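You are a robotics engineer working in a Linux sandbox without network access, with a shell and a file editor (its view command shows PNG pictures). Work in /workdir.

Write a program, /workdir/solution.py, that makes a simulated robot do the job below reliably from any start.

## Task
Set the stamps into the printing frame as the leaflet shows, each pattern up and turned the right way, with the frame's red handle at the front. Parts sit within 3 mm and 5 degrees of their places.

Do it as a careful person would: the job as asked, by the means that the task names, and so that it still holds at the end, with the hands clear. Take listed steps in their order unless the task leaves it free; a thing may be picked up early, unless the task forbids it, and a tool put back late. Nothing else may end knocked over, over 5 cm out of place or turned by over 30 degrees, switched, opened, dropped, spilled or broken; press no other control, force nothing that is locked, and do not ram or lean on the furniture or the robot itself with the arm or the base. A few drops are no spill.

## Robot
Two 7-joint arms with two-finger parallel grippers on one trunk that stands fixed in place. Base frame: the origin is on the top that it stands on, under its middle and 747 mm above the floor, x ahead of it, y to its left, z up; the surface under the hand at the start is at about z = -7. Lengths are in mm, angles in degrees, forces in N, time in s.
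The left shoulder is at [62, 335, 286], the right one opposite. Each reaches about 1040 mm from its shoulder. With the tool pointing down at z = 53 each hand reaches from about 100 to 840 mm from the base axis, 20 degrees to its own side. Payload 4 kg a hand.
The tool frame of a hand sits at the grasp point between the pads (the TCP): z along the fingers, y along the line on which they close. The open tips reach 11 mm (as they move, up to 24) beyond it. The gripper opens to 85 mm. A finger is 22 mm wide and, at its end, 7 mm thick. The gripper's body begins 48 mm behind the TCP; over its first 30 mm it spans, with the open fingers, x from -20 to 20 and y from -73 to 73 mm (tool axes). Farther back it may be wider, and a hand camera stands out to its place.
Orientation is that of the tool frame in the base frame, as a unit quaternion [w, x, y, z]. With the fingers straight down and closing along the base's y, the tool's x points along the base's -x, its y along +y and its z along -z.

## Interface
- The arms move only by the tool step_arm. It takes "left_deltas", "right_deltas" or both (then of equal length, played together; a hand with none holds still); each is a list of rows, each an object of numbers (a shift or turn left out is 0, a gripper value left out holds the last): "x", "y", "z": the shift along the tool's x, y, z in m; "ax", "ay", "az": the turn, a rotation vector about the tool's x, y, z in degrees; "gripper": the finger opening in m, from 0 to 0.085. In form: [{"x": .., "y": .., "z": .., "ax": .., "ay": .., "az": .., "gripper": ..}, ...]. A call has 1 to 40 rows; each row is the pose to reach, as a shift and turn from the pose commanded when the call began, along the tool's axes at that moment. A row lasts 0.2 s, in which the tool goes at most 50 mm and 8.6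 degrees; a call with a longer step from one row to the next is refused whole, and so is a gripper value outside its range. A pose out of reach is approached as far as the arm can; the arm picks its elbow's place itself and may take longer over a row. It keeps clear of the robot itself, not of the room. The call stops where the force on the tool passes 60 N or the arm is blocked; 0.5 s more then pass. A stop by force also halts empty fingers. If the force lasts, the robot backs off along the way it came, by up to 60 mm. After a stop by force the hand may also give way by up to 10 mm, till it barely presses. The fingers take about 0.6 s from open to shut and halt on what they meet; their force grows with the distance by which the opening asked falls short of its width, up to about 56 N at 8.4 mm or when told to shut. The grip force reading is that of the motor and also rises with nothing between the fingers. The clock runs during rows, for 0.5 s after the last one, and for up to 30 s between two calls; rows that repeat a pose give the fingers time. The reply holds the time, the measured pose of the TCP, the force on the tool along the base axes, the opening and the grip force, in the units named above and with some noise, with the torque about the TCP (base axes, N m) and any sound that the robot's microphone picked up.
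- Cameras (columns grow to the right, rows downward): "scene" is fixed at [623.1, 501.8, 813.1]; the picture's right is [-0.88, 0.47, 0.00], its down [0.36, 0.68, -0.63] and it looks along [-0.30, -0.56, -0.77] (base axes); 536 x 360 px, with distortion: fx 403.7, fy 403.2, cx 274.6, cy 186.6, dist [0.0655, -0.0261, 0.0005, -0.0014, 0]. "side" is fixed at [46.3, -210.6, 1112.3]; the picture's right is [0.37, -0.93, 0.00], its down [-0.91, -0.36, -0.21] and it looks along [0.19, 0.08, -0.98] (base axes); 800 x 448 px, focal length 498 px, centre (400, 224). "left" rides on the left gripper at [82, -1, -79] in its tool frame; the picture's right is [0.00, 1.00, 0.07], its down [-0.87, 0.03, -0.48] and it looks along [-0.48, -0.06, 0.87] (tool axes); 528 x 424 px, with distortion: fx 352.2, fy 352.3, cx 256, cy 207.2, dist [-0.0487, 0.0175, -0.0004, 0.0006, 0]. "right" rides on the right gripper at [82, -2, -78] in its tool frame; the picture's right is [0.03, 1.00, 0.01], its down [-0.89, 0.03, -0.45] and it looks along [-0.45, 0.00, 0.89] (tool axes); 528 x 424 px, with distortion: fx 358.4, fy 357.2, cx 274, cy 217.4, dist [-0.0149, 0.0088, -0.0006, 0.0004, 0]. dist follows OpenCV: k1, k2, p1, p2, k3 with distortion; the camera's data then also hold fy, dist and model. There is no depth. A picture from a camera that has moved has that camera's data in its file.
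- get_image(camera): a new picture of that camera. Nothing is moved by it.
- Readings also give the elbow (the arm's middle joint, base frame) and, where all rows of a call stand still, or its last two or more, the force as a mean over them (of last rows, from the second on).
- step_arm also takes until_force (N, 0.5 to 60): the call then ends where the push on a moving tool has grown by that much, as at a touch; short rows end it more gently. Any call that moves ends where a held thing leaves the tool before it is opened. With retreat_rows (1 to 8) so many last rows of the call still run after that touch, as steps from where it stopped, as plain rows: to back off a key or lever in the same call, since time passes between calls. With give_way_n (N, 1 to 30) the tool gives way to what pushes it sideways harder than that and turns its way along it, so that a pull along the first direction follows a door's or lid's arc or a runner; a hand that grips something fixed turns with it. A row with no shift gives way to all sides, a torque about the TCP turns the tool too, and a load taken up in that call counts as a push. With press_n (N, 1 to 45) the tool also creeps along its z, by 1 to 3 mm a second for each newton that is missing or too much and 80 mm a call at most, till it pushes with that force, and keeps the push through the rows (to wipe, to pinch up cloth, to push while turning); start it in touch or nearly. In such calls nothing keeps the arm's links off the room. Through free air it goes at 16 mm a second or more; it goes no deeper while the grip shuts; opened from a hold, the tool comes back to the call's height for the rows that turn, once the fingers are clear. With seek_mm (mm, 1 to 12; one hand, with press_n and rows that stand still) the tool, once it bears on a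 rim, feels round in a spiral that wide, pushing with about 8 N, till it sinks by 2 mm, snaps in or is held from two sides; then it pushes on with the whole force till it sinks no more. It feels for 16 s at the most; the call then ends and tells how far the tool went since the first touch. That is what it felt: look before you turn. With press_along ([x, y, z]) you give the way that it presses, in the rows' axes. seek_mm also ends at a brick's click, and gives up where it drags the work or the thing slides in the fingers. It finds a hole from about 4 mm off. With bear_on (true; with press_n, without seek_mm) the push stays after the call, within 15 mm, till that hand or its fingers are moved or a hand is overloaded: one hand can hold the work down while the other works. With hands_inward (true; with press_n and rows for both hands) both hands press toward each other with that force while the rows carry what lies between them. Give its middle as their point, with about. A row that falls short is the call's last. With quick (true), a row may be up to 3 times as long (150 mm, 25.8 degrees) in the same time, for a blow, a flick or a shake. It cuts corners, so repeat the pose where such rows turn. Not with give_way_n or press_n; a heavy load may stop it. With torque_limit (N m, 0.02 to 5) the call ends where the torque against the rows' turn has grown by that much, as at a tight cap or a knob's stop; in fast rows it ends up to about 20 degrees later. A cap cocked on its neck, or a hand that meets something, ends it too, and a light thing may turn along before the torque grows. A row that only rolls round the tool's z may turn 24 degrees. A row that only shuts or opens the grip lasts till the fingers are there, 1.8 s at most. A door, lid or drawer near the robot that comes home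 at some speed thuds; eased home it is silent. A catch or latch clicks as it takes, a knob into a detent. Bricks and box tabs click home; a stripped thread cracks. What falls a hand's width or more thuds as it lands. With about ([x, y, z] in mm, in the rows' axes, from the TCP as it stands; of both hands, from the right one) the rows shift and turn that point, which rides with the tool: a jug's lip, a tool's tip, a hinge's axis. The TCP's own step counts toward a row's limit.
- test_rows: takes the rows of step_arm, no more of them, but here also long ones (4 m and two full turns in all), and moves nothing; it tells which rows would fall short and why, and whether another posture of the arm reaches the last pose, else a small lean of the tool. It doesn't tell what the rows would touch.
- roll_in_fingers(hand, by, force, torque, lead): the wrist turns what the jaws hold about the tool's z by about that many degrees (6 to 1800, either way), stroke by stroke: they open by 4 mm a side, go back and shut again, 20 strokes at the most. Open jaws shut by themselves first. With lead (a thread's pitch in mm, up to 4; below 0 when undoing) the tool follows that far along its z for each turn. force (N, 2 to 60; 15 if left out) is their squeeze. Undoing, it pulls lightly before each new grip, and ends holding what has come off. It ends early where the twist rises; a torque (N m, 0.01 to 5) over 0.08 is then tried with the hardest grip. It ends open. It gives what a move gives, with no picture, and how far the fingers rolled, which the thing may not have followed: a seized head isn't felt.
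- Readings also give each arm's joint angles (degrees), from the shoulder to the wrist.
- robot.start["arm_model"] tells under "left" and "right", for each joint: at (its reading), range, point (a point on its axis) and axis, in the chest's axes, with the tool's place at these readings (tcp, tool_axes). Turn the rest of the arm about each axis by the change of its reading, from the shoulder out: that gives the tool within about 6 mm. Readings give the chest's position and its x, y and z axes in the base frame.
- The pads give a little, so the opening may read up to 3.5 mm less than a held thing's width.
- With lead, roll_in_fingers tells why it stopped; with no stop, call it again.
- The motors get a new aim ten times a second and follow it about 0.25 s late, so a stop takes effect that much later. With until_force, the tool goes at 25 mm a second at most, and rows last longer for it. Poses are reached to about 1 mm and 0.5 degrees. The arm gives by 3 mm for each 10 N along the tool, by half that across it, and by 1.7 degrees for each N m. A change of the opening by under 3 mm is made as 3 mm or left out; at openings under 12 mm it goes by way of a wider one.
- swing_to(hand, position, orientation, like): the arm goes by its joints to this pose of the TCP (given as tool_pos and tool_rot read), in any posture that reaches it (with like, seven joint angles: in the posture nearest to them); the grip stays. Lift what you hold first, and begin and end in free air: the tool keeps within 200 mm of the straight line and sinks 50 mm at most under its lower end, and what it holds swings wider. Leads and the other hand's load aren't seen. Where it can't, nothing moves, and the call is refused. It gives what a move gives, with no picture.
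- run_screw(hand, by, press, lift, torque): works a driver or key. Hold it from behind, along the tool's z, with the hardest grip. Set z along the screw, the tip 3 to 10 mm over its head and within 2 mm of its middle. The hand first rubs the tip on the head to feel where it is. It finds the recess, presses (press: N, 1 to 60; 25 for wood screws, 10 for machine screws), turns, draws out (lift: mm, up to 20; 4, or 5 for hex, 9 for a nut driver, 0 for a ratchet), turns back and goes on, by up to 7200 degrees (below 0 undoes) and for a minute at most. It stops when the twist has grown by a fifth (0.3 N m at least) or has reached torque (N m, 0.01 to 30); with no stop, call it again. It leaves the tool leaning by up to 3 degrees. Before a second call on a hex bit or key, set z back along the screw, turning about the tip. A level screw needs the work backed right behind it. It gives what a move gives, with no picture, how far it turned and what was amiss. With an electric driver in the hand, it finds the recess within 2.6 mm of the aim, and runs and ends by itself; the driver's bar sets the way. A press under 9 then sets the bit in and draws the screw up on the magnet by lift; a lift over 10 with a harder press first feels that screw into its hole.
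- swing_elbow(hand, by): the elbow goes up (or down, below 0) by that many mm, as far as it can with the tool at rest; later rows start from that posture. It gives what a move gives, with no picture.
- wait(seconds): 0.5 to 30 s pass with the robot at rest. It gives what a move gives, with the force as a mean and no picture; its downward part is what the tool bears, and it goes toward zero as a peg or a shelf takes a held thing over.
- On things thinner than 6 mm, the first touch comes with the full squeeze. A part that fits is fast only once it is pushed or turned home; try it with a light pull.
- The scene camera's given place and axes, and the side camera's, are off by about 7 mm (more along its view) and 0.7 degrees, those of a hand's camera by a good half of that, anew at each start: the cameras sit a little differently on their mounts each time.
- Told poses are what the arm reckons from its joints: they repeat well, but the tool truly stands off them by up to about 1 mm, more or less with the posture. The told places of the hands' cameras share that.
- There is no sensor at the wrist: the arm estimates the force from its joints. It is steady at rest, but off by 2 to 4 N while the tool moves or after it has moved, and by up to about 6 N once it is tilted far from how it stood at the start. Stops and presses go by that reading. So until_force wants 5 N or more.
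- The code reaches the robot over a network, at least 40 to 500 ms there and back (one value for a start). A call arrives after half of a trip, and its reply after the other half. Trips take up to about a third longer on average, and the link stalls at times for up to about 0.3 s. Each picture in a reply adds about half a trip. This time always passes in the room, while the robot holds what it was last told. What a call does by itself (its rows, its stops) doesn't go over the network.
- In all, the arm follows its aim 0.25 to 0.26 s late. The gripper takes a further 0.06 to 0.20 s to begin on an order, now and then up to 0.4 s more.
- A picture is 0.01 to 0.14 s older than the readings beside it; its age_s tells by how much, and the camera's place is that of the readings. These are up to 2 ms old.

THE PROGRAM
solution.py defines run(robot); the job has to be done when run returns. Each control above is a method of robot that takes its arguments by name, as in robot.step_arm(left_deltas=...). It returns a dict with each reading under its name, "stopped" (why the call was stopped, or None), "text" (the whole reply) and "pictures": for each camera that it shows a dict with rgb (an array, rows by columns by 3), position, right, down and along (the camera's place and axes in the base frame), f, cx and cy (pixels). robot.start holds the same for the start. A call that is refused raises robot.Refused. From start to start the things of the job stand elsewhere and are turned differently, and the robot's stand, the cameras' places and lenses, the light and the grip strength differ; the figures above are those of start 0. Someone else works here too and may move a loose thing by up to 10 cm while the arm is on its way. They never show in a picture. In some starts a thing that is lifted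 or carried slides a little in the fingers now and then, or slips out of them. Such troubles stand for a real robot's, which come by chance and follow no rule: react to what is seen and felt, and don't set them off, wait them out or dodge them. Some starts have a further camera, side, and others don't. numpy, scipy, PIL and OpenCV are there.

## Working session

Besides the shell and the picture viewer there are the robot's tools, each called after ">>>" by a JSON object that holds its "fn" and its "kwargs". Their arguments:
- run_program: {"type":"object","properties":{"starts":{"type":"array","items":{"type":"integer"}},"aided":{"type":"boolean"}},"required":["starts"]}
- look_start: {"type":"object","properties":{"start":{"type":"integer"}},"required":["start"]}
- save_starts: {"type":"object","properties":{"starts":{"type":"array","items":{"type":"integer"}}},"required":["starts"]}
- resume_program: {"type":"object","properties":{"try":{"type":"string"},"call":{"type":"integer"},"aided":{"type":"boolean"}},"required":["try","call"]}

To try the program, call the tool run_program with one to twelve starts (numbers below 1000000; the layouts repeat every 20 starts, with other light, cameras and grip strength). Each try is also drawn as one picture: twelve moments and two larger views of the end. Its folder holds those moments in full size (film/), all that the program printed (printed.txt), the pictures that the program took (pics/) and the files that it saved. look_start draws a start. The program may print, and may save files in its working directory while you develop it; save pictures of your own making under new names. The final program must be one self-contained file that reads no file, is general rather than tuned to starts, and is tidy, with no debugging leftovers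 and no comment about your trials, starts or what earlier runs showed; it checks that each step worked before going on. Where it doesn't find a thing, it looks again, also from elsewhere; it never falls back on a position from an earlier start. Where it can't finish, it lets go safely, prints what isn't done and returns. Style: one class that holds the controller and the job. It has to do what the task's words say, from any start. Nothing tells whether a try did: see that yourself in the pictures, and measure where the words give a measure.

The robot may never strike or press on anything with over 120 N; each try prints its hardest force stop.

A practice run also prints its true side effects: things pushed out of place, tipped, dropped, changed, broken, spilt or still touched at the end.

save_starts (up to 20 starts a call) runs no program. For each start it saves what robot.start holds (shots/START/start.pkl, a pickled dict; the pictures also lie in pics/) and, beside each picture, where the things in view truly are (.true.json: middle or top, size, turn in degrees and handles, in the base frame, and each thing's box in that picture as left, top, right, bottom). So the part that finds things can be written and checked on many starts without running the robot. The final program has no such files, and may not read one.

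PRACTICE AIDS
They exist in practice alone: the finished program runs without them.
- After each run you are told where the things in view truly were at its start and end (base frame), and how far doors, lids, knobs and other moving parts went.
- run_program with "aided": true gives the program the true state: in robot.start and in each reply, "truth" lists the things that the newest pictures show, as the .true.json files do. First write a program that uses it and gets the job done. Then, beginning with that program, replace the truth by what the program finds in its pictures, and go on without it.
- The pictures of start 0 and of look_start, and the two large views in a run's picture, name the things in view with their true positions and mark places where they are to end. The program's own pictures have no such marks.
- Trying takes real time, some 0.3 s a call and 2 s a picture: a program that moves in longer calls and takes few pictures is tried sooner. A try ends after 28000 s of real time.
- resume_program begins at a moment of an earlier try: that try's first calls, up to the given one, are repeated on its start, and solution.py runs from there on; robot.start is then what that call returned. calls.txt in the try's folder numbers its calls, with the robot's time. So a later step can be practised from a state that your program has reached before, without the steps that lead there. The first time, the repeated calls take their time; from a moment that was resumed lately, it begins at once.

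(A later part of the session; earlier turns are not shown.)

View /workdir/tmp/pv.png

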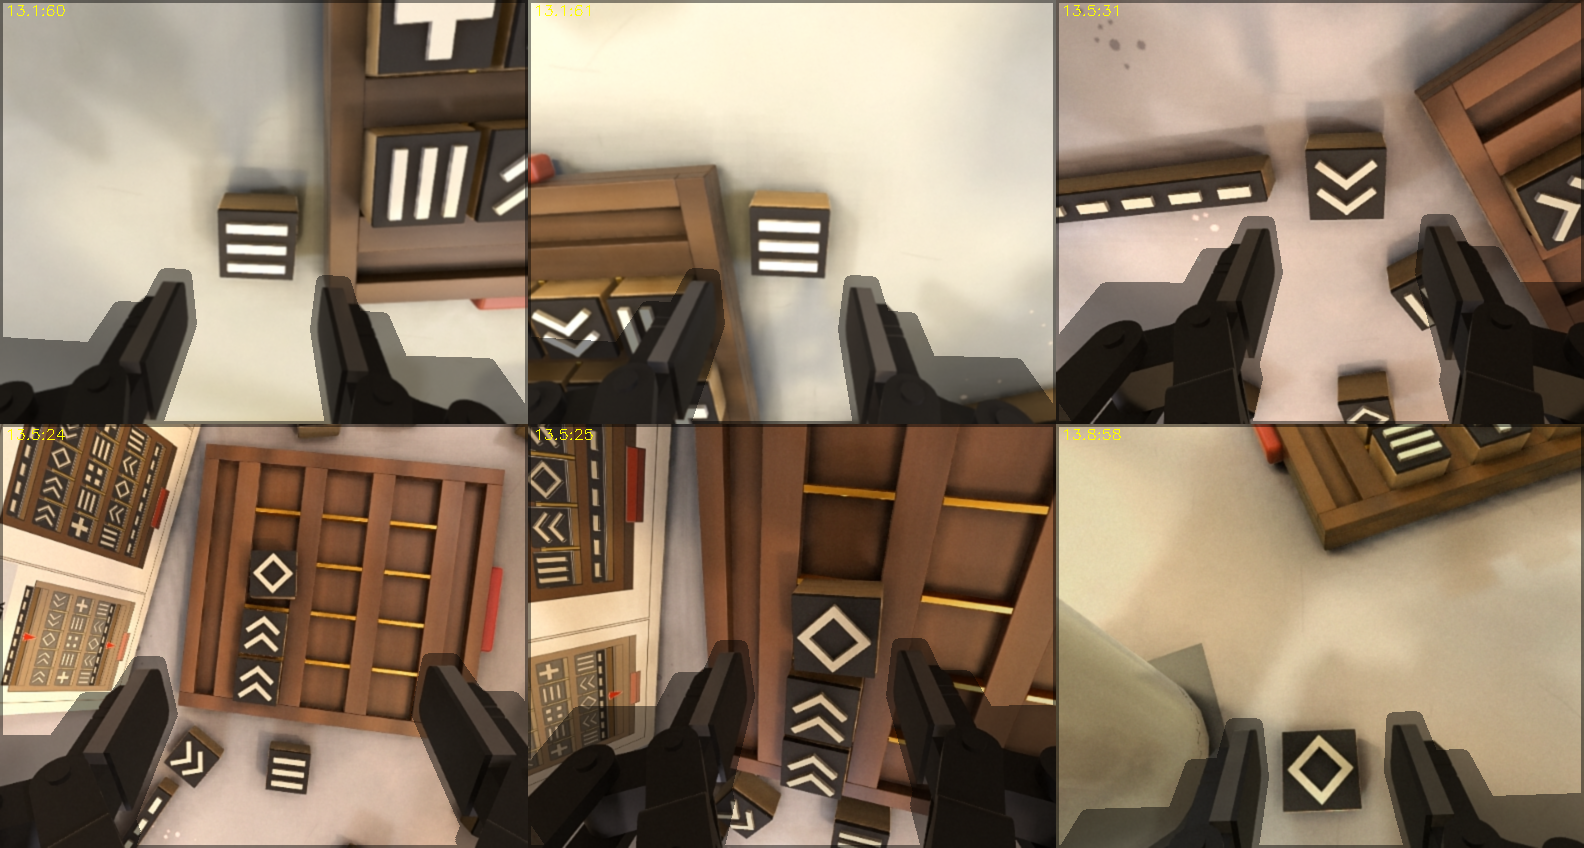

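```bash
cd /workdir && wc -l src/* && cat src/a_geom.py src/c_room.py
```

```text
  209 src/a_geom.py
  434 src/b_vision.py
   99 src/c_room.py
  742 src/d_job.py
 1484 total
"""Sets the stamps and border strips into the printing frame as the leaflet shows.

Lengths are in mm and angles in degrees. Poses are 4 x 4 matrices in the base frame.
The shapes below are proportions: their true size is measured in the pictures.
"""
import functools
import itertools
from collections import Counter
from types import SimpleNamespace as Record

import cv2
import numpy as np
from scipy import ndimage, optimize
from scipy.sparse.csgraph import connected_components
from scipy.spatial.transform import Rotation

HANDS = ("left", "right")
OTHER_HAND = {"left": "right", "right": "left"}
UP = np.array([0.0, 0.0, 1.0])
TOOL_DOWN = np.diag([1.0, -1.0, -1.0])
WIDE_OPEN, HAND_LENGTH, WRIST_REACH, ROLL_LIMIT = 85.0, 310.0, (248.0, 728.0), 165.0

# A piece (stamp or strip) has its origin in the middle of its underside.
WOOD_TOP, PLATE_TOP, RELIEF_TOP = 20.6, 23.35, 25.7
STAMP_HALF, STRIP_HALF = (18.0, 18.0), (98.0, 8.0)
DASH_PITCH, DASHES = 24.3, 8
SYMMETRY = {"chevron": 360, "bar": 180, "cross": 90, "dot": 90, "diamond": 90, "strip": 180}
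STAMPS = [kind for kind in SYMMETRY if kind != "strip"]

# The frame has its origin in the middle of its top face and its handle toward -y.
FRAME_HALF, FRAME_HEIGHT, POCKET_DEPTH = (111.1, 121.1), 24.0, 8.0
CELL_HALF, SLOT_HALF = (18.55, 18.55), (98.9, 8.55)
HANDLE_HALF, HANDLE_OUT = 34.0, 12.0
COLUMN_PITCH, ROW_PITCH = 40.2, 55.2
CELLS = [(COLUMN_PITCH * column, ROW_PITCH * row) for row in (1, 0, -1) for column in range(-2, 3)]
SLOTS = [(0.0, 100.4), (0.0, -100.4)]
POCKETS = CELLS + SLOTS
POCKET_NAMES = [f"{row} row, stamp {number}" for row in ("back", "middle", "front") for number in range(1, 6)]
POCKET_NAMES += ["back strip", "front strip"]
STEPS = [range(0, 5), range(5, 10), range(10, 15), range(15, 17)]

# The leaflet has its origin under the middle of its lower edge and leans back toward +y, where the wall is.
SHEET_HALF, SHEET_LENGTH, SHEET_SLOPE, WALL_BEHIND = 210.0, 305.0, 60.0, 175.0
PANEL_PLACE = (126.0, 73.0)

# Heights: of the finger tips over a held piece's underside, and of that over the table while it is carried.
TIP_HEIGHT, CARRY_HEIGHT = 10.0, 57.0

# The way of a piece's leading corner into a pocket: shift toward the two walls, height over the rim, share of each tilt.
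CORNER_FIRST = [(-0.8, -3, 17, 1, 1), (-1.5, -3, 8, 1, 1), (-2.3, -3, 2, 1, 1), (-2.3, -3, 2, 1, 1),
                (-2.3, -3, -3, 1, 1), (-2.3, -3, -3, 1, 1), (0, -3, -3, 1, 1), (2, -2.5, -3, 1, 1),
                (2, -2.5, -3, 0.7, 1), (2, -2.5, -3, 0.3, 1), (1.6, -2, -3, 0, 1), (1.3, 0, -3, 0, 1),
                (1.3, 2, -3, 0, 1), (1.3, 2, -3, 0, 0.7), (1.3, 2, -3, 0, 0.35), (1, 1.6, -3.5, 0, 0),
                (0.6, 0.8, -4.5, 0, 0)]


# ---------------------------------------------------------------- geometry

def turn(x=0.0, y=0.0, z=0.0):
    return Rotation.from_rotvec([x, y, z], degrees=True).as_matrix()


def turn_of(rotation):
    return Rotation.from_matrix(rotation[..., :3, :3]).as_rotvec(degrees=True)


def make_pose(place=(0, 0, 0), rotation=np.eye(3)):
    pose = np.eye(4)
    pose[:3, :3], pose[:3, 3] = rotation, place
    return pose


def inverse(pose):
    return make_pose(-pose[:3, :3].T @ pose[:3, 3], pose[:3, :3].T)


def shifted(pose, shift):
    return make_pose(shift) @ pose


def transform(pose, points):
    return np.asarray(points, float) @ pose[:3, :3].T + pose[:3, 3]


def heading(vector):
    return np.degrees(np.arctan2(vector[1], vector[0]))


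def wrap(angle, period=360):
    return (angle + period / 2) % period - period / 2


def apart(first, second):
    """Level distance between two poses."""
    return np.linalg.norm(first[:2, 3] - second[:2, 3])


def grid(xs, ys, z=0.0):
    x, y = np.meshgrid(xs, ys)
    return np.stack([x, y, np.full_like(x, z, dtype=float)], -1)


def corners(low, high):
    return np.array(list(itertools.product(*zip(low, high))), float)


def rectangle(half_x, half_y, x=0.0, y=0.0):
    return np.array([[-1, -1], [1, -1], [1, 1], [-1, 1]]) * [half_x, half_y] + [x, y]


# ---------------------------------------------------------------- shapes

def half_size(kind):
    return np.array(STRIP_HALF if kind == "strip" else STAMP_HALF)


def piece_box(kind):
    x, y = half_size(kind)
    return np.array([[-x, -y, 0.0], [x, y, RELIEF_TOP]])


def relief(kind):
    """Outlines of the white pattern, anticlockwise; a hole runs clockwise."""
    arrow = np.array([[0.8, 0], [-10.8, 13.7], [-13.8, 11.3], [-4.5, 0], [-13.8, -11.3], [-10.8, -13.7]])
    rhombus = np.array([[1.0, 0], [0, 1], [-1, 0], [0, -1]])
    arm = np.array([[3.6, -3.6], [14.1, -3.6], [14.1, 3.6]])
    return {
        "chevron": [arrow, arrow + [13.1, 0]],
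        "bar": [rectangle(13.5, 2.4, 0, y) for y in (-10, 0, 10)],
        "cross": [np.vstack([arm @ turn(z=90 * i)[:2, :2].T for i in range(4)])],
        "dot": [rectangle(4.2, 4.2, x, y) for x in (-8, 8) for y in (-8, 8)],
        "diamond": [15.3 * rhombus, 9.7 * rhombus[::-1]],
        "strip": [rectangle(7.7, 2.6, DASH_PITCH * (i - (DASHES - 1) / 2)) for i in range(DASHES)],
    }[kind]


def pattern(kind, points):
    """Whiteness (0 to 1) of a piece's face at these points of it, slightly blurred."""
    middle, zoom = np.array([440, 120]), 4
    canvas = np.zeros(2 * middle[::-1], np.uint8)
    cv2.fillPoly(canvas, [np.round(line * zoom + middle).astype(np.int32) for line in relief(kind)], 1)
    canvas = cv2.GaussianBlur(canvas.astype(np.float32), None, 0.8 * zoom)
    return sample(canvas, points[..., :2] * zoom + middle)


def edges(outline, z, step, side=0, bright=0, wall=0.0, slack=0.0):
    """Points along an outline, one a row: place (3), tangent (3), side, bright, wall, slack.

    side: 1 if the edge shows only where the wall under it faces the camera, -1 if only where it doesn't.
    bright: 1 if the inside is the brighter, -1 if the darker. wall, slack: doubt in its height and place.
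    """
    rows = []
    for start, end in zip(outline, np.roll(outline, -1, axis=0)):
        length = np.linalg.norm(end - start)
        along = (end - start) / length
        count = max(1, round((length - 2) / step))
        for distance in 1 + (np.arange(count) + 0.5) / count * (length - 2):
            rows.append([*(start + along * distance), z, *along, 0, side, bright, wall, slack])
    return np.array(rows)


def relief_edges(kind, z, step, yaw=0, place=(0, 0), slack=0.0):
    lines = [line @ turn(z=yaw)[:2, :2].T + place for line in relief(kind)]
    return np.vstack([edges(line, z, step, side, 1, wall, slack) for line in lines for side, wall in ((-1, 0), (1, 1.5))])


def piece_edges(kind):
    plate = rectangle(*(half_size(kind) - 0.5))
    return np.vstack([edges(plate, PLATE_TOP, 3, side=-1, bright=-1), edges(plate, WOOD_TOP, 3, side=1, bright=-1),
                      edges(rectangle(*half_size(kind)), 1.2, 3, side=1, slack=0.2),
                      relief_edges(kind, RELIEF_TOP, 2.5)])


def frame_edges():
    parts = [edges(rectangle(*FRAME_HALF), 0, 4, side=-1),
             edges(rectangle(*FRAME_HALF), -FRAME_HEIGHT, 4, side=1, slack=0.3)]
    for x, y in SLOTS:
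        parts.append(edges(rectangle(*SLOT_HALF, x, y)[::-1], 0, 4))
    for x, y in CELLS:
        pocket = rectangle(*CELL_HALF, x, y)[::-1]
        floor = edges(pocket, -POCKET_DEPTH, 4, side=1, slack=0.4)
        under_brass = (floor[:, 3] == 0) & (np.abs(floor[:, 0]) < STRIP_HALF[0])
        parts += [edges(pocket, 0, 4), floor[under_brass]]
    return np.vstack(parts)


EDGES = {kind: piece_edges(kind) for kind in SYMMETRY}
FRAME_EDGES = frame_edges()


def tip_reach(gap):
    """How far the finger tips reach beyond the TCP at this opening."""
    return np.sqrt(57.15 ** 2 - (gap / 2 - 5.4) ** 2) - 32.8


def hand_boxes(gap):
    """Boxes (low corner, high corner) in the tool frame round the hand; the fingers come first."""
    tip, pad = tip_reach(gap), gap / 2
    boxes = []
    for low, high in (((-11, pad, tip - 18), (11, pad + 7.5, tip)),
                      ((-11, pad, tip - 40), (11, pad + 16, tip - 18)),
                      ((-17, pad, tip - 62), (17, pad + 33, tip - 40)),
                      ((-19, 0, -78), (19, max(60, pad + 31), -48))):
        boxes += [(low, high), ((low[0], -high[1], low[2]), (high[0], -low[1], high[2]))]
    return boxes + [((-38, -44, -135), (38, 44, -70)), ((-68, -25, -130), (-38, 25, -75)),
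                    ((38, -24, -130), (110, 24, -70)), ((-42, -42, -350), (42, 42, -135)),
                    ((42, -48, -195), (90, 48, -135))]


# ---------------------------------------------------------------- room to move

def tool_poses(values):
    """Tool poses from their place (3), lean (2) and the heading of the camera's side."""
    values = np.atleast_2d(values).astype(float)
    poses = np.tile(np.eye(4), (len(values), 1, 1))
    lean = Rotation.from_rotvec(values[:, 3:] * [1, 1, 0], degrees=True)
    poses[:, :3, :3] = (lean * Rotation.from_rotvec(values[:, 3:] * UP, degrees=True)).as_matrix() @ TOOL_DOWN
    poses[:, :3, 3] = values[:, :3]
    return poses


def tool_values(pose):
    axis = np.cross(-UP, pose[:3, 2])
    lean = axis / (np.linalg.norm(axis) + 1e-9) * np.degrees(np.arctan2(np.linalg.norm(axis), -pose[2, 2]))
    return np.array([*pose[:3, 3], *lean[:2], heading(turn(*lean).T @ pose[:3, 0])])


def path_through(points, step):
    """Tool poses, a row's length apart, along these tool values; the first is left out."""
    values = []
    for start, end in zip(points, points[1:]):
        rows = max(np.linalg.norm((end - start)[:3]) / step, np.linalg.norm((end - start)[3:]) / 7)
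        values.append(np.linspace(start, end, int(rows) + 2)[1:])
    return tool_poses(np.vstack(values))


def detours(start, end):
    """Ways from one set of tool values to another, the short ones first."""
    yield [start, end]
    sides = (0, -60, 60, -140, 140)
    for offset in sorted(itertools.product(sides, sides, (0, 50, 130, 260)), key=np.linalg.norm)[1:]:
        offset = np.array([*offset, 0, 0, 0])
        yield [start, (start + end) / 2 + offset, end]
        yield [start, start + offset, end + offset, end]
        middle = (start + end)[:3] / 2 + offset[:3]
        yield [start, np.r_[middle, start[3:]], np.r_[middle, end[3:]], end]


def skin(low, high, spacing):
    """Points on a box's faces."""
    axes = [np.linspace(a, b, int((b - a) / spacing) + 2) for a, b in zip(low, high)]
    points = np.stack(np.meshgrid(*axes), -1).reshape(-1, 3)
    return points[((points == low) | (points == high)).any(1)]


def hand_skin(gap):
    spacings = itertools.chain((4, 4, 8, 8, 12, 12), itertools.repeat(22))
    return np.vstack([skin(*box, spacing) for box, spacing in zip(hand_boxes(gap), spacings)])


def solid(pose, low, high, rounding=0.0):
    """An obstacle: all that is within rounding of a box."""
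    low, high = np.array(low, float), np.array(high, float)
    return Record(into=inverse(pose @ make_pose((low + high) / 2)), half=(high - low) / 2, rounding=rounding,
                  bounds=np.sort(transform(pose, corners(low, high)), axis=0)[[0, -1]])


def rod(start, end, radius):
    axes = np.linalg.svd([np.subtract(end, start)])[2].T
    half = np.array([np.linalg.norm(np.subtract(end, start)) / 2, 0, 0])
    return solid(make_pose(np.add(start, end) / 2, axes), -half, half, radius)


MAST = [rod((0, 0, 0), (0, 0, 40), 57), rod((0, 0, 100), (-120, 0, 700), 22),
        solid(np.eye(4), (-110, -27, 80), (78, 27, 105), 2)]


def clearances(poses, points, solids, horizon=40.0):
    """How near these points, carried through the poses, come to each solid; at most horizon."""
    poses = np.reshape(poses, (-1, 4, 4))
    cloud = points @ poses[:, :3, :3].transpose(0, 2, 1) + poses[:, None, :3, 3]
    low, high = cloud.min(1), cloud.max(1)
    nearest = np.full(len(solids), horizon)
    for number, body in enumerate(solids):
        reach = horizon + body.rounding
        near = cloud[((high > body.bounds[0] - reach) & (low < body.bounds[1] + reach)).all(1)].reshape(-1, 3)
        out = np.abs(transform(body.into, near[near[:, 2] < body.bounds[1, 2] + reach])) - body.half
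        if len(out):
            distances = np.linalg.norm(np.maximum(out, 0), axis=1) + np.minimum(out.max(1), 0)
            nearest[number] = min(horizon, distances.min() - body.rounding)
    return nearest


@functools.cache
def grips(kind, scale):
    """The tool's poses on a piece, each with the width gripped and a cost."""
    sides, places = ((0, 180), (0, -20, 20, -40, 40)) if kind == "strip" else ((0, 90, 180, 270), (0, -6, 6))
    found = []
    for side, lean, along in itertools.product(sides, (0, 12, -12, 24, 35, 45), places):
        facing = turn(z=side)
        width = 2 * scale * np.abs(facing[:2, 1]) @ half_size(kind)
        rotation = facing @ turn(y=-lean) @ TOOL_DOWN
        tips = facing @ [along + 0.1 * lean, 0, TIP_HEIGHT + 10 * np.sin(np.radians(abs(lean)))]
        found.append((make_pose(tips - tip_reach(width) * rotation[:, 2], rotation), width,
                      max(lean, -2 * lean) + 25 * abs(along) / max(places)))
    return found
```

```bash
cd /workdir && sed -n 1,420p src/d_job.py
```

```text
# ---------------------------------------------------------------- the job

class Typesetter:
    """Controls the arms and does the job. A RuntimeError tells that the job can't be taken further."""

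    def __init__(self, robot):
        self.robot, self.readings = robot, robot.start
        self.shoulders = {}
        for hand in HANDS:
            foot, shoulder = robot.start["arm_model"][hand]["point"][:2]
            self.shoulders[hand] = np.add(robot.start["chest position"], [*foot[:2], shoulder[2]])
        self.brackets = {hand: inverse(self.tool(hand)) @ told_camera(robot.start["pictures"][hand]) for hand in HANDS}
        self.mounts = {hand: np.eye(4) for hand in HANDS}
        self.hands, self.parked = HANDS, set()
        self.table, self.scale = 0.0, 1.0
        self.frame = self.home = self.leaflet = self.design = self.held = self.lost_at = None
        self.loose, self.seated, self.refused, self.ground = [], set(), [], []

    # ------------------------------------------------------------ readings and plain moves

    def tool(self, hand):
        w, x, y, z = self.readings[hand + "_tool_rot"]
        return make_pose(self.readings[hand + "_tool_pos"], Rotation.from_quat([x, y, z, w]).as_matrix())

    def gap(self, hand):
        return float(np.clip(self.readings[hand + "_finger_gap"], 0, WIDE_OPEN))

    def rows(self, hand, poses, gap):
        grip = {} if gap is None else {"gripper": gap / 1000}
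        rows, last = [], np.zeros(3)
        for step in inverse(self.tool(hand)) @ np.array(poses):
            short = turn_of(step)
            long = short * (1 - 360 / (np.linalg.norm(short) + 1e-9))
            last = min(short, long, key=lambda way: np.linalg.norm(way - last))
            rows.append(dict(zip(("x", "y", "z", "ax", "ay", "az"), np.r_[step[:3, 3] / 1000, last].tolist()), **grip))
        return {hand + "_deltas": rows}

    def play(self, hand, poses, gap=None, **options):
        """Runs the tool through these poses; False if it was stopped."""
        self.readings = self.robot.step_arm(**self.rows(hand, poses, gap), **options)
        return not self.readings["stopped"]

    def rehearse(self, hand, poses, gap=None):
        """What the arm says of running through these poses."""
        poses = poses[::-1][::len(poses) // 40 + 1][::-1]
        return self.robot.test_rows(**self.rows(hand, poses, gap))["text"]

    def is_at(self, hand, goal, distance, angle):
        miss = inverse(self.tool(hand)) @ goal
        return np.linalg.norm(miss[:3, 3]) < distance and np.linalg.norm(turn_of(miss)) < angle

    def line_to(self, hand, goal, step):
        start, end = tool_values(self.tool(hand)), tool_values(goal)
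        end[5] = start[5] + wrap(end[5] - start[5])
        return path_through([start, end], step)

    def straight(self, hand, goal, step=20.0, gap=None, **options):
        return self.play(hand, self.line_to(hand, goal, step), gap, **options)

    def set_gap(self, hand, gap):
        self.play(hand, [self.tool(hand)] * 2, gap)

    # ------------------------------------------------------------ finding a way

    def wrist(self, hand, poses):
        """The wrist's distance and heading from the shoulder."""
        reach = poses[..., :3, 3] - HAND_LENGTH * poses[..., :3, 2] - self.shoulders[hand]
        return np.linalg.norm(reach, axis=-1), heading(reach.T)

    def roll(self, hand, pose):
        """The wrist's roll, which is 0 with the camera on the far side."""
        return wrap(tool_values(pose)[5] - self.wrist(hand, pose)[1])

    def overreach(self, hand, poses):
        """How far the wrist is beyond its range, or swung round toward the mast or the back."""
        distance, azimuth = self.wrist(hand, poses)
        inward = -azimuth if hand == "left" else azimuth
        return np.max([WRIST_REACH[0] - distance, distance - WRIST_REACH[1], 3 * (inward - 93), 3 * (-inward - 115)])

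    def strain(self, hand, pose):
        """A cost that grows toward the arm's limits and is infinite beyond them."""
        excess = self.overreach(hand, pose)
        roll = np.inf if excess > 0 else abs(self.roll(hand, pose))
        return np.inf if roll > ROLL_LIMIT else 0.5 * max(0, roll - 125) + 0.3 * max(0, excess + 40)

    def room(self):
        """The leaflet and the wall; till the leaflet is read, it is taken to stand right behind the frame."""
        if self.frame is None:
            return []
        pose, half = self.leaflet, SHEET_HALF
        if pose is None:
            pose, half = self.frame @ make_pose(np.array([0, FRAME_HALF[1] - 20, -FRAME_HEIGHT]) * self.scale), 400
        return [solid(pose @ make_pose(rotation=turn(x=SHEET_SLOPE)), (-half, 0, -300), (half, SHEET_LENGTH, 0), 6),
                solid(pose, (-2000, WALL_BEHIND, 0), (2000, 2000, 2000))]

    def piece_solid(self, piece):
        return solid(piece.pose, *piece_box(piece.kind) * self.scale)

    def piece_skin(self, kind):
        return skin(*piece_box(kind) * self.scale, 10)

    def arm_solids(self, hand):
        joints = [self.shoulders[hand], self.readings[hand + "_elbow"],
                  *transform(self.tool(hand), [[0, 0, -HAND_LENGTH], [0, 0, -40], [60, 0, -110]])]
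        return [rod(start, end, radius) for start, end, radius in zip(joints, joints[1:], (50, 70, 70, 70))]

    def obstacles(self, without=None):
        """All that a hand has to keep clear of, but for the other arm."""
        solids = self.room() + MAST
        for shoulder in self.shoulders.values():
            foot = shoulder * [1, 1, 0]
            solids += [rod(foot, shoulder, 48), solid(make_pose(foot), (-50, -50, -20), (50, 50, 10))]
        if self.frame is not None:
            x, y, z, half, out = np.array([*FRAME_HALF, FRAME_HEIGHT, HANDLE_HALF, HANDLE_OUT]) * self.scale
            solids += [solid(self.frame, (-x, -y, -z), (x, y, 0)),
                       solid(self.frame, (-half, -y - out, -z), (half, 0, 0)),
                       solid(np.eye(4), (-2000, -2000, -500), (2000, 2000, self.table))]
        pieces = self.seated_pieces(self.frame) + [piece for piece in self.loose if piece is not without]
        return solids + [self.piece_solid(piece) for piece in pieces]

    def holds(self, hand):
        return self.held is not None and self.held.hand == hand

    def laden_skin(self, hand, gap):
        """Points on the hand and on what it holds; with no gap given, the opening stays as it is."""
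        points = hand_skin(gap or self.gap(hand))
        if not self.holds(hand):
            return points
        return np.vstack([points, transform(inverse(self.held.grip), self.piece_skin(self.held.kind))])

    def routes(self, hand, goal, gap):
        """Paths to the goal that keep the hand and its load clear and don't wind the wrist past its stop."""
        tool = self.tool(hand)
        start, end = tool_values(tool), tool_values(goal)
        roll = self.readings[hand + "_joint angles"][6] * (1 if hand == "right" else -1)
        start[5] = self.wrist(hand, tool)[1] + roll + wrap(self.roll(hand, tool) - roll)
        end[5] = self.wrist(hand, goal)[1] + self.roll(hand, goal)
        points, solids = self.laden_skin(hand, gap), self.obstacles() + self.arm_solids(OTHER_HAND[hand])
        wanted = clearances([tool, goal], points, solids, 9.0) - 1
        allowed = max(self.overreach(hand, tool), 0) + 2
        for way in detours(start, end):
            path = path_through(way, 25 if self.held else 40)
            if (self.overreach(hand, path) < allowed
                    and (clearances(path_through(way, 20), points, solids, 9.0) > wanted).all()):
                yield path

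    def travel(self, hand, goal, gap=None, onward=()):
        """Moves to the goal, provided that the onward poses are in reach from there."""
        if self.frame is not None:
            self.park(OTHER_HAND[hand])
        return self.follow_route(hand, goal, gap, onward)

    def follow_route(self, hand, goal, gap=None, onward=()):
        self.raise_elbow(hand)
        for path in itertools.islice(self.routes(hand, goal, gap), 0, 13, 4):
            verdict = self.rehearse(hand, [*path, *onward], gap)
            if "no clear posture" in verdict:
                break
            if "fall short" not in verdict:
                self.parked.discard(hand)
                if all(self.advance(hand, part, gap) for part in np.array_split(path, (len(path) - 1) // 18 + 1)):
                    return True
                break
        self.refused.append((hand, goal))
        return False

    def advance(self, hand, poses, gap):
        self.raise_elbow(hand)
        return self.play(hand, poses, gap) and self.is_at(hand, poses[-1], 8, 1.5)

    def raise_elbow(self, hand):
        """Turning the tool swings the elbow out to the side; this brings it back up, clear of the mast and the wall."""
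        reach = transform(self.tool(hand), -HAND_LENGTH * UP) - self.shoulders[hand]
        reach /= np.linalg.norm(reach)
        out = np.cross(reach, np.cross(self.readings[hand + "_elbow"] - self.shoulders[hand], reach))
        sag = np.linalg.norm(out) * np.linalg.norm(reach[:2]) - out[2]
        if sag > 30:
            self.readings = self.robot.swing_elbow(hand=hand, by=float(sag))

    def was_refused(self, hand, goal):
        return any(hand == other and np.linalg.norm(goal[:3, 3] - pose[:3, 3]) < 8
                   and np.linalg.norm(goal[:3, :3] - pose[:3, :3]) < 0.12 for other, pose in self.refused)

    def has_room(self, hand, pose, gap, margin):
        return clearances(pose, self.laden_skin(hand, gap), self.obstacles()).min() > margin

    def park(self, hand):
        """Takes a hand up and as far to its own side as the wall allows."""
        if hand in self.parked:
            return
        roll = np.clip(self.roll(hand, self.tool(hand)), -90, 90)
        for outward, own_roll in itertools.product((85, 60, 30, 0, -15, -30, -45), (roll, -90, 90)):
            azimuth = outward if hand == "left" else -outward
            place = self.shoulders[hand] + turn(z=azimuth) @ [290, 0, 130 if outward > 45 else 260]
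            goal = tool_poses([*place, 0, 0, azimuth + own_roll])[0]
            if self.has_room(hand, goal, None, 15) and self.follow_route(hand, goal):
                self.parked.add(hand)
                return

    # ------------------------------------------------------------ looking

    def view_of(self, camera, picture):
        view = make_view(picture)
        if camera not in HANDS:
            return view
        view.hand, view.camera = camera, view.told @ self.mounts[camera]
        view.tool = view.told @ inverse(self.brackets[camera])
        return hiding(view, [transform(view.tool, corners(*box)) for box in hand_boxes(self.gap(camera))[:6]], 6)

    def look(self, camera):
        return self.view_of(camera, self.robot.get_image(camera=camera)["pictures"][camera])

    def past_load(self, view):
        """The view with the held piece masked out."""
        if not self.holds(view.hand):
            return view
        return hiding(view, [transform(view.tool @ inverse(self.held.grip), self.piece_skin(self.held.kind))])

    def look_at(self, point, distance, hand=None, side=None, lean=15):
        """A view with this point in its middle, taken from that side if possible; None if no hand gets there."""
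        hands, gap = ([self.held.hand], None) if self.held else ([hand] if hand else self.hands, WIDE_OPEN)
        options = []
        for hand, bearing, own_lean in itertools.product(hands, range(0, 360, 20), (-25, -10, 0, 15, 28)):
            pose = make_pose(rotation=turn(z=bearing) @ turn(y=-own_lean) @ TOOL_DOWN)
            pose[:3, 3] = point - transform(pose @ self.brackets[hand], [0, -0.12 * distance, distance])
            wanted = tool_values(self.tool(hand))[5] if side is None else side
            cost = (self.strain(hand, pose) + abs(wrap(bearing - wanted)) * (0.05 if side is None else 0.5)
                    + 0.5 * abs(own_lean - lean) + 10 * (hand in self.parked))
            if np.isfinite(cost):
                options.append((cost, hand, pose))
        roomy = (option for option in sorted(options, key=lambda option: option[0]) if self.has_room(*option[1:], gap, 20))
        for _, hand, pose in itertools.islice(roomy, 20):
            if self.travel(hand, pose, gap):
                return self.past_load(self.look(hand))
        return None

    def seat_in(self, frame, pocket):
        place = np.array([*POCKETS[pocket], -POCKET_DEPTH]) * self.scale
        return frame @ make_pose(place, turn(z=self.design[pocket][1]))

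    def seated_pieces(self, frame):
        return [Record(kind=self.design[pocket][0], pose=self.seat_in(frame, pocket)) for pocket in self.seated]

    def fit_frame(self, view, pose, height_doubt=0.7):
        """Finds the frame near this pose, by its own edges and by the patterns of what is set in it; or None."""
        covered = hiding(view, [transform(piece.pose, corners(*piece_box(piece.kind)) * self.scale)
                                for piece in self.seated_pieces(pose)], 2)
        points = transform(pose, FRAME_EDGES[:, :3] * self.scale)
        parts = [FRAME_EDGES[in_sight(covered, points) | ~in_sight(view, points)]]
        for pocket in self.seated:
            kind, yaw = self.design[pocket]
            parts.append(relief_edges(kind, RELIEF_TOP - POCKET_DEPTH, 5, yaw, POCKETS[pocket], slack=0.6))
        model, freedom = np.vstack(parts), (4, 4, height_doubt, 0.3, 0.3, 1.5)
        fit = fit_edges(view, model, pose, self.scale, freedom)
        if fit.quality < 0.8:
            pose = align_frame(view, model, pose, self.scale, height_doubt / 200)
            fit = max(fit, fit_edges(view, model, pose, self.scale, freedom), key=lambda fit: fit.quality)
        return fit if fit.quality > 0.65 and len(fit.points) > 80 else None

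    def track_frame(self, view, afield=False):
        """Brings the frame's pose up to date with a view; afield, it is sought in all of the view."""
        top, yaw = self.table + FRAME_HEIGHT * self.scale, heading(self.frame[:, 0])
        poses = [make_pose((*self.frame[:2, 3], top), turn(z=yaw))]
        for guess in frame_guesses(view, top, self.scale)[::2] if afield else ():
            poses.append(make_pose(guess[:3, 3], turn(z=yaw + wrap(heading(guess[:, 0]) - yaw, 90))))
        fit = max(filter(None, [self.fit_frame(view, pose) for pose in poses]), key=lambda fit: fit.quality, default=None)
        if fit:
            self.home = fit.pose if apart(fit.pose, self.frame) > 15 else self.home
            self.frame = fit.pose
        return bool(fit)

    def view_frame(self):
        """A view of the whole frame, wherever it stands by now."""
        for distance, side in ((310, None), (420, 0), (420, 120), (420, -120)):
            view = self.look_at(self.frame[:3, 3], distance, side=side)
            if view and self.track_frame(view, afield=True):
                return view
        raise RuntimeError("the printing frame is no longer to be seen")

    def sight_frame(self, views):
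        """Takes the frame's rough place and size from the view that shows it best."""
        fits = [(find_frame(view, self.table + FRAME_HEIGHT, 1.0), view) for view in views]
        fits = [(fit, view) for fit, view in fits if fit and fit.quality > 0.75]
        if fits:
            fit, view = max(fits, key=lambda found: found[0].quality)
            eye = view.camera[:3, 3]
            self.scale = (eye[2] - self.table) / (eye[2] - fit.pose[2, 3] + FRAME_HEIGHT)
            self.frame = make_pose(eye + (fit.pose[:3, 3] - eye) * self.scale, turn(z=heading(fit.pose[:, 0])))
        return bool(fits)

    def locate_frame(self):
        pictures = self.robot.start["pictures"]
        if self.sight_frame([self.view_of(*item) for item in pictures.items()]):
            return
        for (x, y, bearing), hand in itertools.product(((330, 200, 110), (250, 180, 80), (380, 190, 125)), HANDS):
            sign = 1 if hand == "left" else -1
            self.straight(hand, shifted(self.tool(hand), (420 - self.tool(hand)[2, 3]) * UP), 40)
            self.travel(hand, tool_poses([x, sign * y, 420, 0, 0, sign * bearing])[0])
            if self.sight_frame([self.look(camera) for camera in pictures if camera == hand or camera not in HANDS]):
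                return
        raise RuntimeError("the printing frame wasn't found")

    def circle_frame(self, hand):
        """Views of the frame from four sides; none if the arm stands beside the leaflet, next to the wall."""
        if transform(inverse(self.frame), self.shoulders[hand])[1] > FRAME_HALF[1]:
            return []
        middle = self.frame[:3, 3]
        away, sign = heading(middle - self.shoulders[hand]), np.copysign(1, self.roll(hand, self.tool(hand)))
        views = (self.look_at(middle, distance, hand, away + sign * roll, lean)
                 for roll, distance, lean in ((130, 340, 0), (45, 200, 15), (-45, 340, 15), (-130, 200, 0)))
        return list(filter(None, views))

    def feel_frame(self, hand):
        """Sets the finger tips on the frame's two middle rails; returns how much higher they are than was thought."""
        gap = ROW_PITCH * self.scale - 7.5
        goals = [self.frame @ make_pose(tip_reach(gap) * UP, turn(z=yaw) @ TOOL_DOWN) for yaw in (0, 180)]
        for goal in sorted(goals, key=lambda goal: self.strain(hand, goal) - goal[:, 0] @ self.tool(hand)[:, 0]):
            if self.travel(hand, shifted(goal, 30 * UP), gap, [goal]):
                self.straight(hand, shifted(goal, -9 * UP), 2.5, until_force=10)
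                error = self.tool(hand)[2, 3] - goal[2, 3]
                self.straight(hand, shifted(goal, 60 * UP))
                if abs(error) < 7:
                    return error
        return 0.0

    def adopt(self, calibration, views):
        self.table, self.scale, self.mounts = calibration.table, calibration.scale, calibration.mounts
        self.frame = self.home = shifted(calibration.places["frame"], FRAME_HEIGHT * self.scale * UP)
        for view in views:
            view.camera = view.told @ self.mounts[view.hand]

    def measure(self):
        """Finds the things' size, the table's height and how the hand cameras sit; False if the views disagree."""
        views = [view for hand in HANDS for view in self.circle_frame(hand)]
        self.sight_frame(views[-2:])
        for height_doubt in (8, 2):
            sightings = self.sightings(views, height_doubt)
            counts = Counter(seen.view.hand for seen in sightings if seen.thing == "frame")
            self.hands = [hand for hand in HANDS if counts[hand] > 2]
            if not self.hands:
                return False
            calibration = calibrate(sightings, self.scale, self.table, 12)
            self.adopt(calibration, views)
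        if calibration.error > 0.3:
            return False
        self.adopt(calibrate(sightings, self.scale, self.table + self.feel_frame(self.hands[-1]), 0.2), views)
        for view in views:
            self.note_pieces(view)
        return True

    def sightings(self, views, height_doubt):
        """The frame and the stamps in these views; a stamp has the same number in each."""
        found, marks = [], []
        for view in views:
            fit = self.fit_frame(view, self.frame, height_doubt) or find_frame(view, self.frame[2, 3], self.scale)
            if fit:
                found.append(sighting(view, fit, self.scale, "frame"))
            for piece in find_pieces(view, self.table, self.scale, (4, 4, height_doubt, 0, 0, 6)):
                if piece.kind != "strip":
                    marks.append(piece.pose)
                    first = next(number for number, mark in enumerate(marks) if apart(mark, piece.pose) < 25)
                    found.append(sighting(view, piece, self.scale, first))
        return found

    def study_leaflet(self):
        toward_front = heading(-self.frame[:, 1])
        for (x, y), distance in itertools.product(((130, 190), (210, 200), (50, 200), (130, 250), (280, 230)), (290, 230)):
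            view = self.look_at(transform(self.frame, [x, y, 40]), distance, side=toward_front, lean=-15)
            panel = view and read_leaflet(view)
            if panel:
                eye, facing = view.camera[:3, 3], turn(z=heading(panel.pose[:, 0]))
                offset = facing @ turn(x=SHEET_SLOPE) @ [*PANEL_PLACE, 0]
                ray = panel.pose[:3, 3] - eye
                self.leaflet = make_pose(eye + ray * (self.table + offset[2] - eye[2]) / ray[2] - offset, facing)
                self.design = panel.design
                self.note_pieces(view)
                return
        raise RuntimeError("the leaflet couldn't be read")

    def face_of(self, piece):
        return transform(piece.pose, RELIEF_TOP * self.scale * UP)

    def add_loose(self, piece):
        """Lists a piece in place of what was taken to lie there. Pictures on the leaflet are no pieces."""
        middle = RELIEF_TOP / 2 * UP[None]
        if self.leaflet is None or clearances(piece.pose, middle, self.room()).min() > -12:
            distances = clearances(piece.pose, middle, [self.piece_solid(other) for other in self.loose])
            self.loose = [other for other, distance in zip(self.loose, distances) if distance > 2] + [piece]

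    def note_pieces(self, view):
        """Lists the pieces that lie flat on the table in this view."""
        for piece in find_pieces(view, self.table, self.scale):
            if (np.abs(transform(inverse(self.frame), piece.pose[:3, 3])[:2]) / FRAME_HALF).max() > self.scale:
                self.ground.append(piece.pose[:2, 3])
                self.add_loose(piece)

    def note_strays(self, view):
        """Lists missing pieces that lie on something, or askew, in this view."""
        for rise in (8, 22, 40):
            for kind, pose in piece_guesses(view, self.table + rise, self.scale) if self.missing() else ():
                known = [piece for piece in self.loose + self.seated_pieces(self.frame) if piece.kind == kind]
                pixels = project(view, [self.face_of(piece) for piece in [Record(pose=pose)] + known])
                if kind in self.missing() and (np.linalg.norm(pixels[1:] - pixels[0], axis=1) > 15).all():
                    piece = fit_askew(view, kind, pose, self.scale)
                    if piece.good and -10 < piece.pose[2, 3] - self.table < 55:
                        self.add_loose(piece)

    def note_seats(self, view, pockets):
        """Checks which of these pockets hold the right piece, rightly turned and fully down."""
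        for pocket in pockets:
            kind, seat = self.design[pocket][0], self.seat_in(self.frame, pocket)
            fit = fit_piece(view, kind, seat, self.scale, (3, 3, 1.5, 0, 0, 3), sunk=True)
            miss = inverse(seat) @ fit.pose
            if fit.good and np.linalg.norm(miss[:3, 3]) < 3 and np.linalg.norm(turn_of(miss)) < 4:
                self.seated.add(pocket)
            elif in_sight(view, transform(seat, EDGES[kind][:, :3] * self.scale)).mean() > 0.6:
                self.seated.discard(pocket)

    def missing(self):
        needed = Counter(kind for pocket, (kind, _) in enumerate(self.design) if pocket not in self.seated)
```

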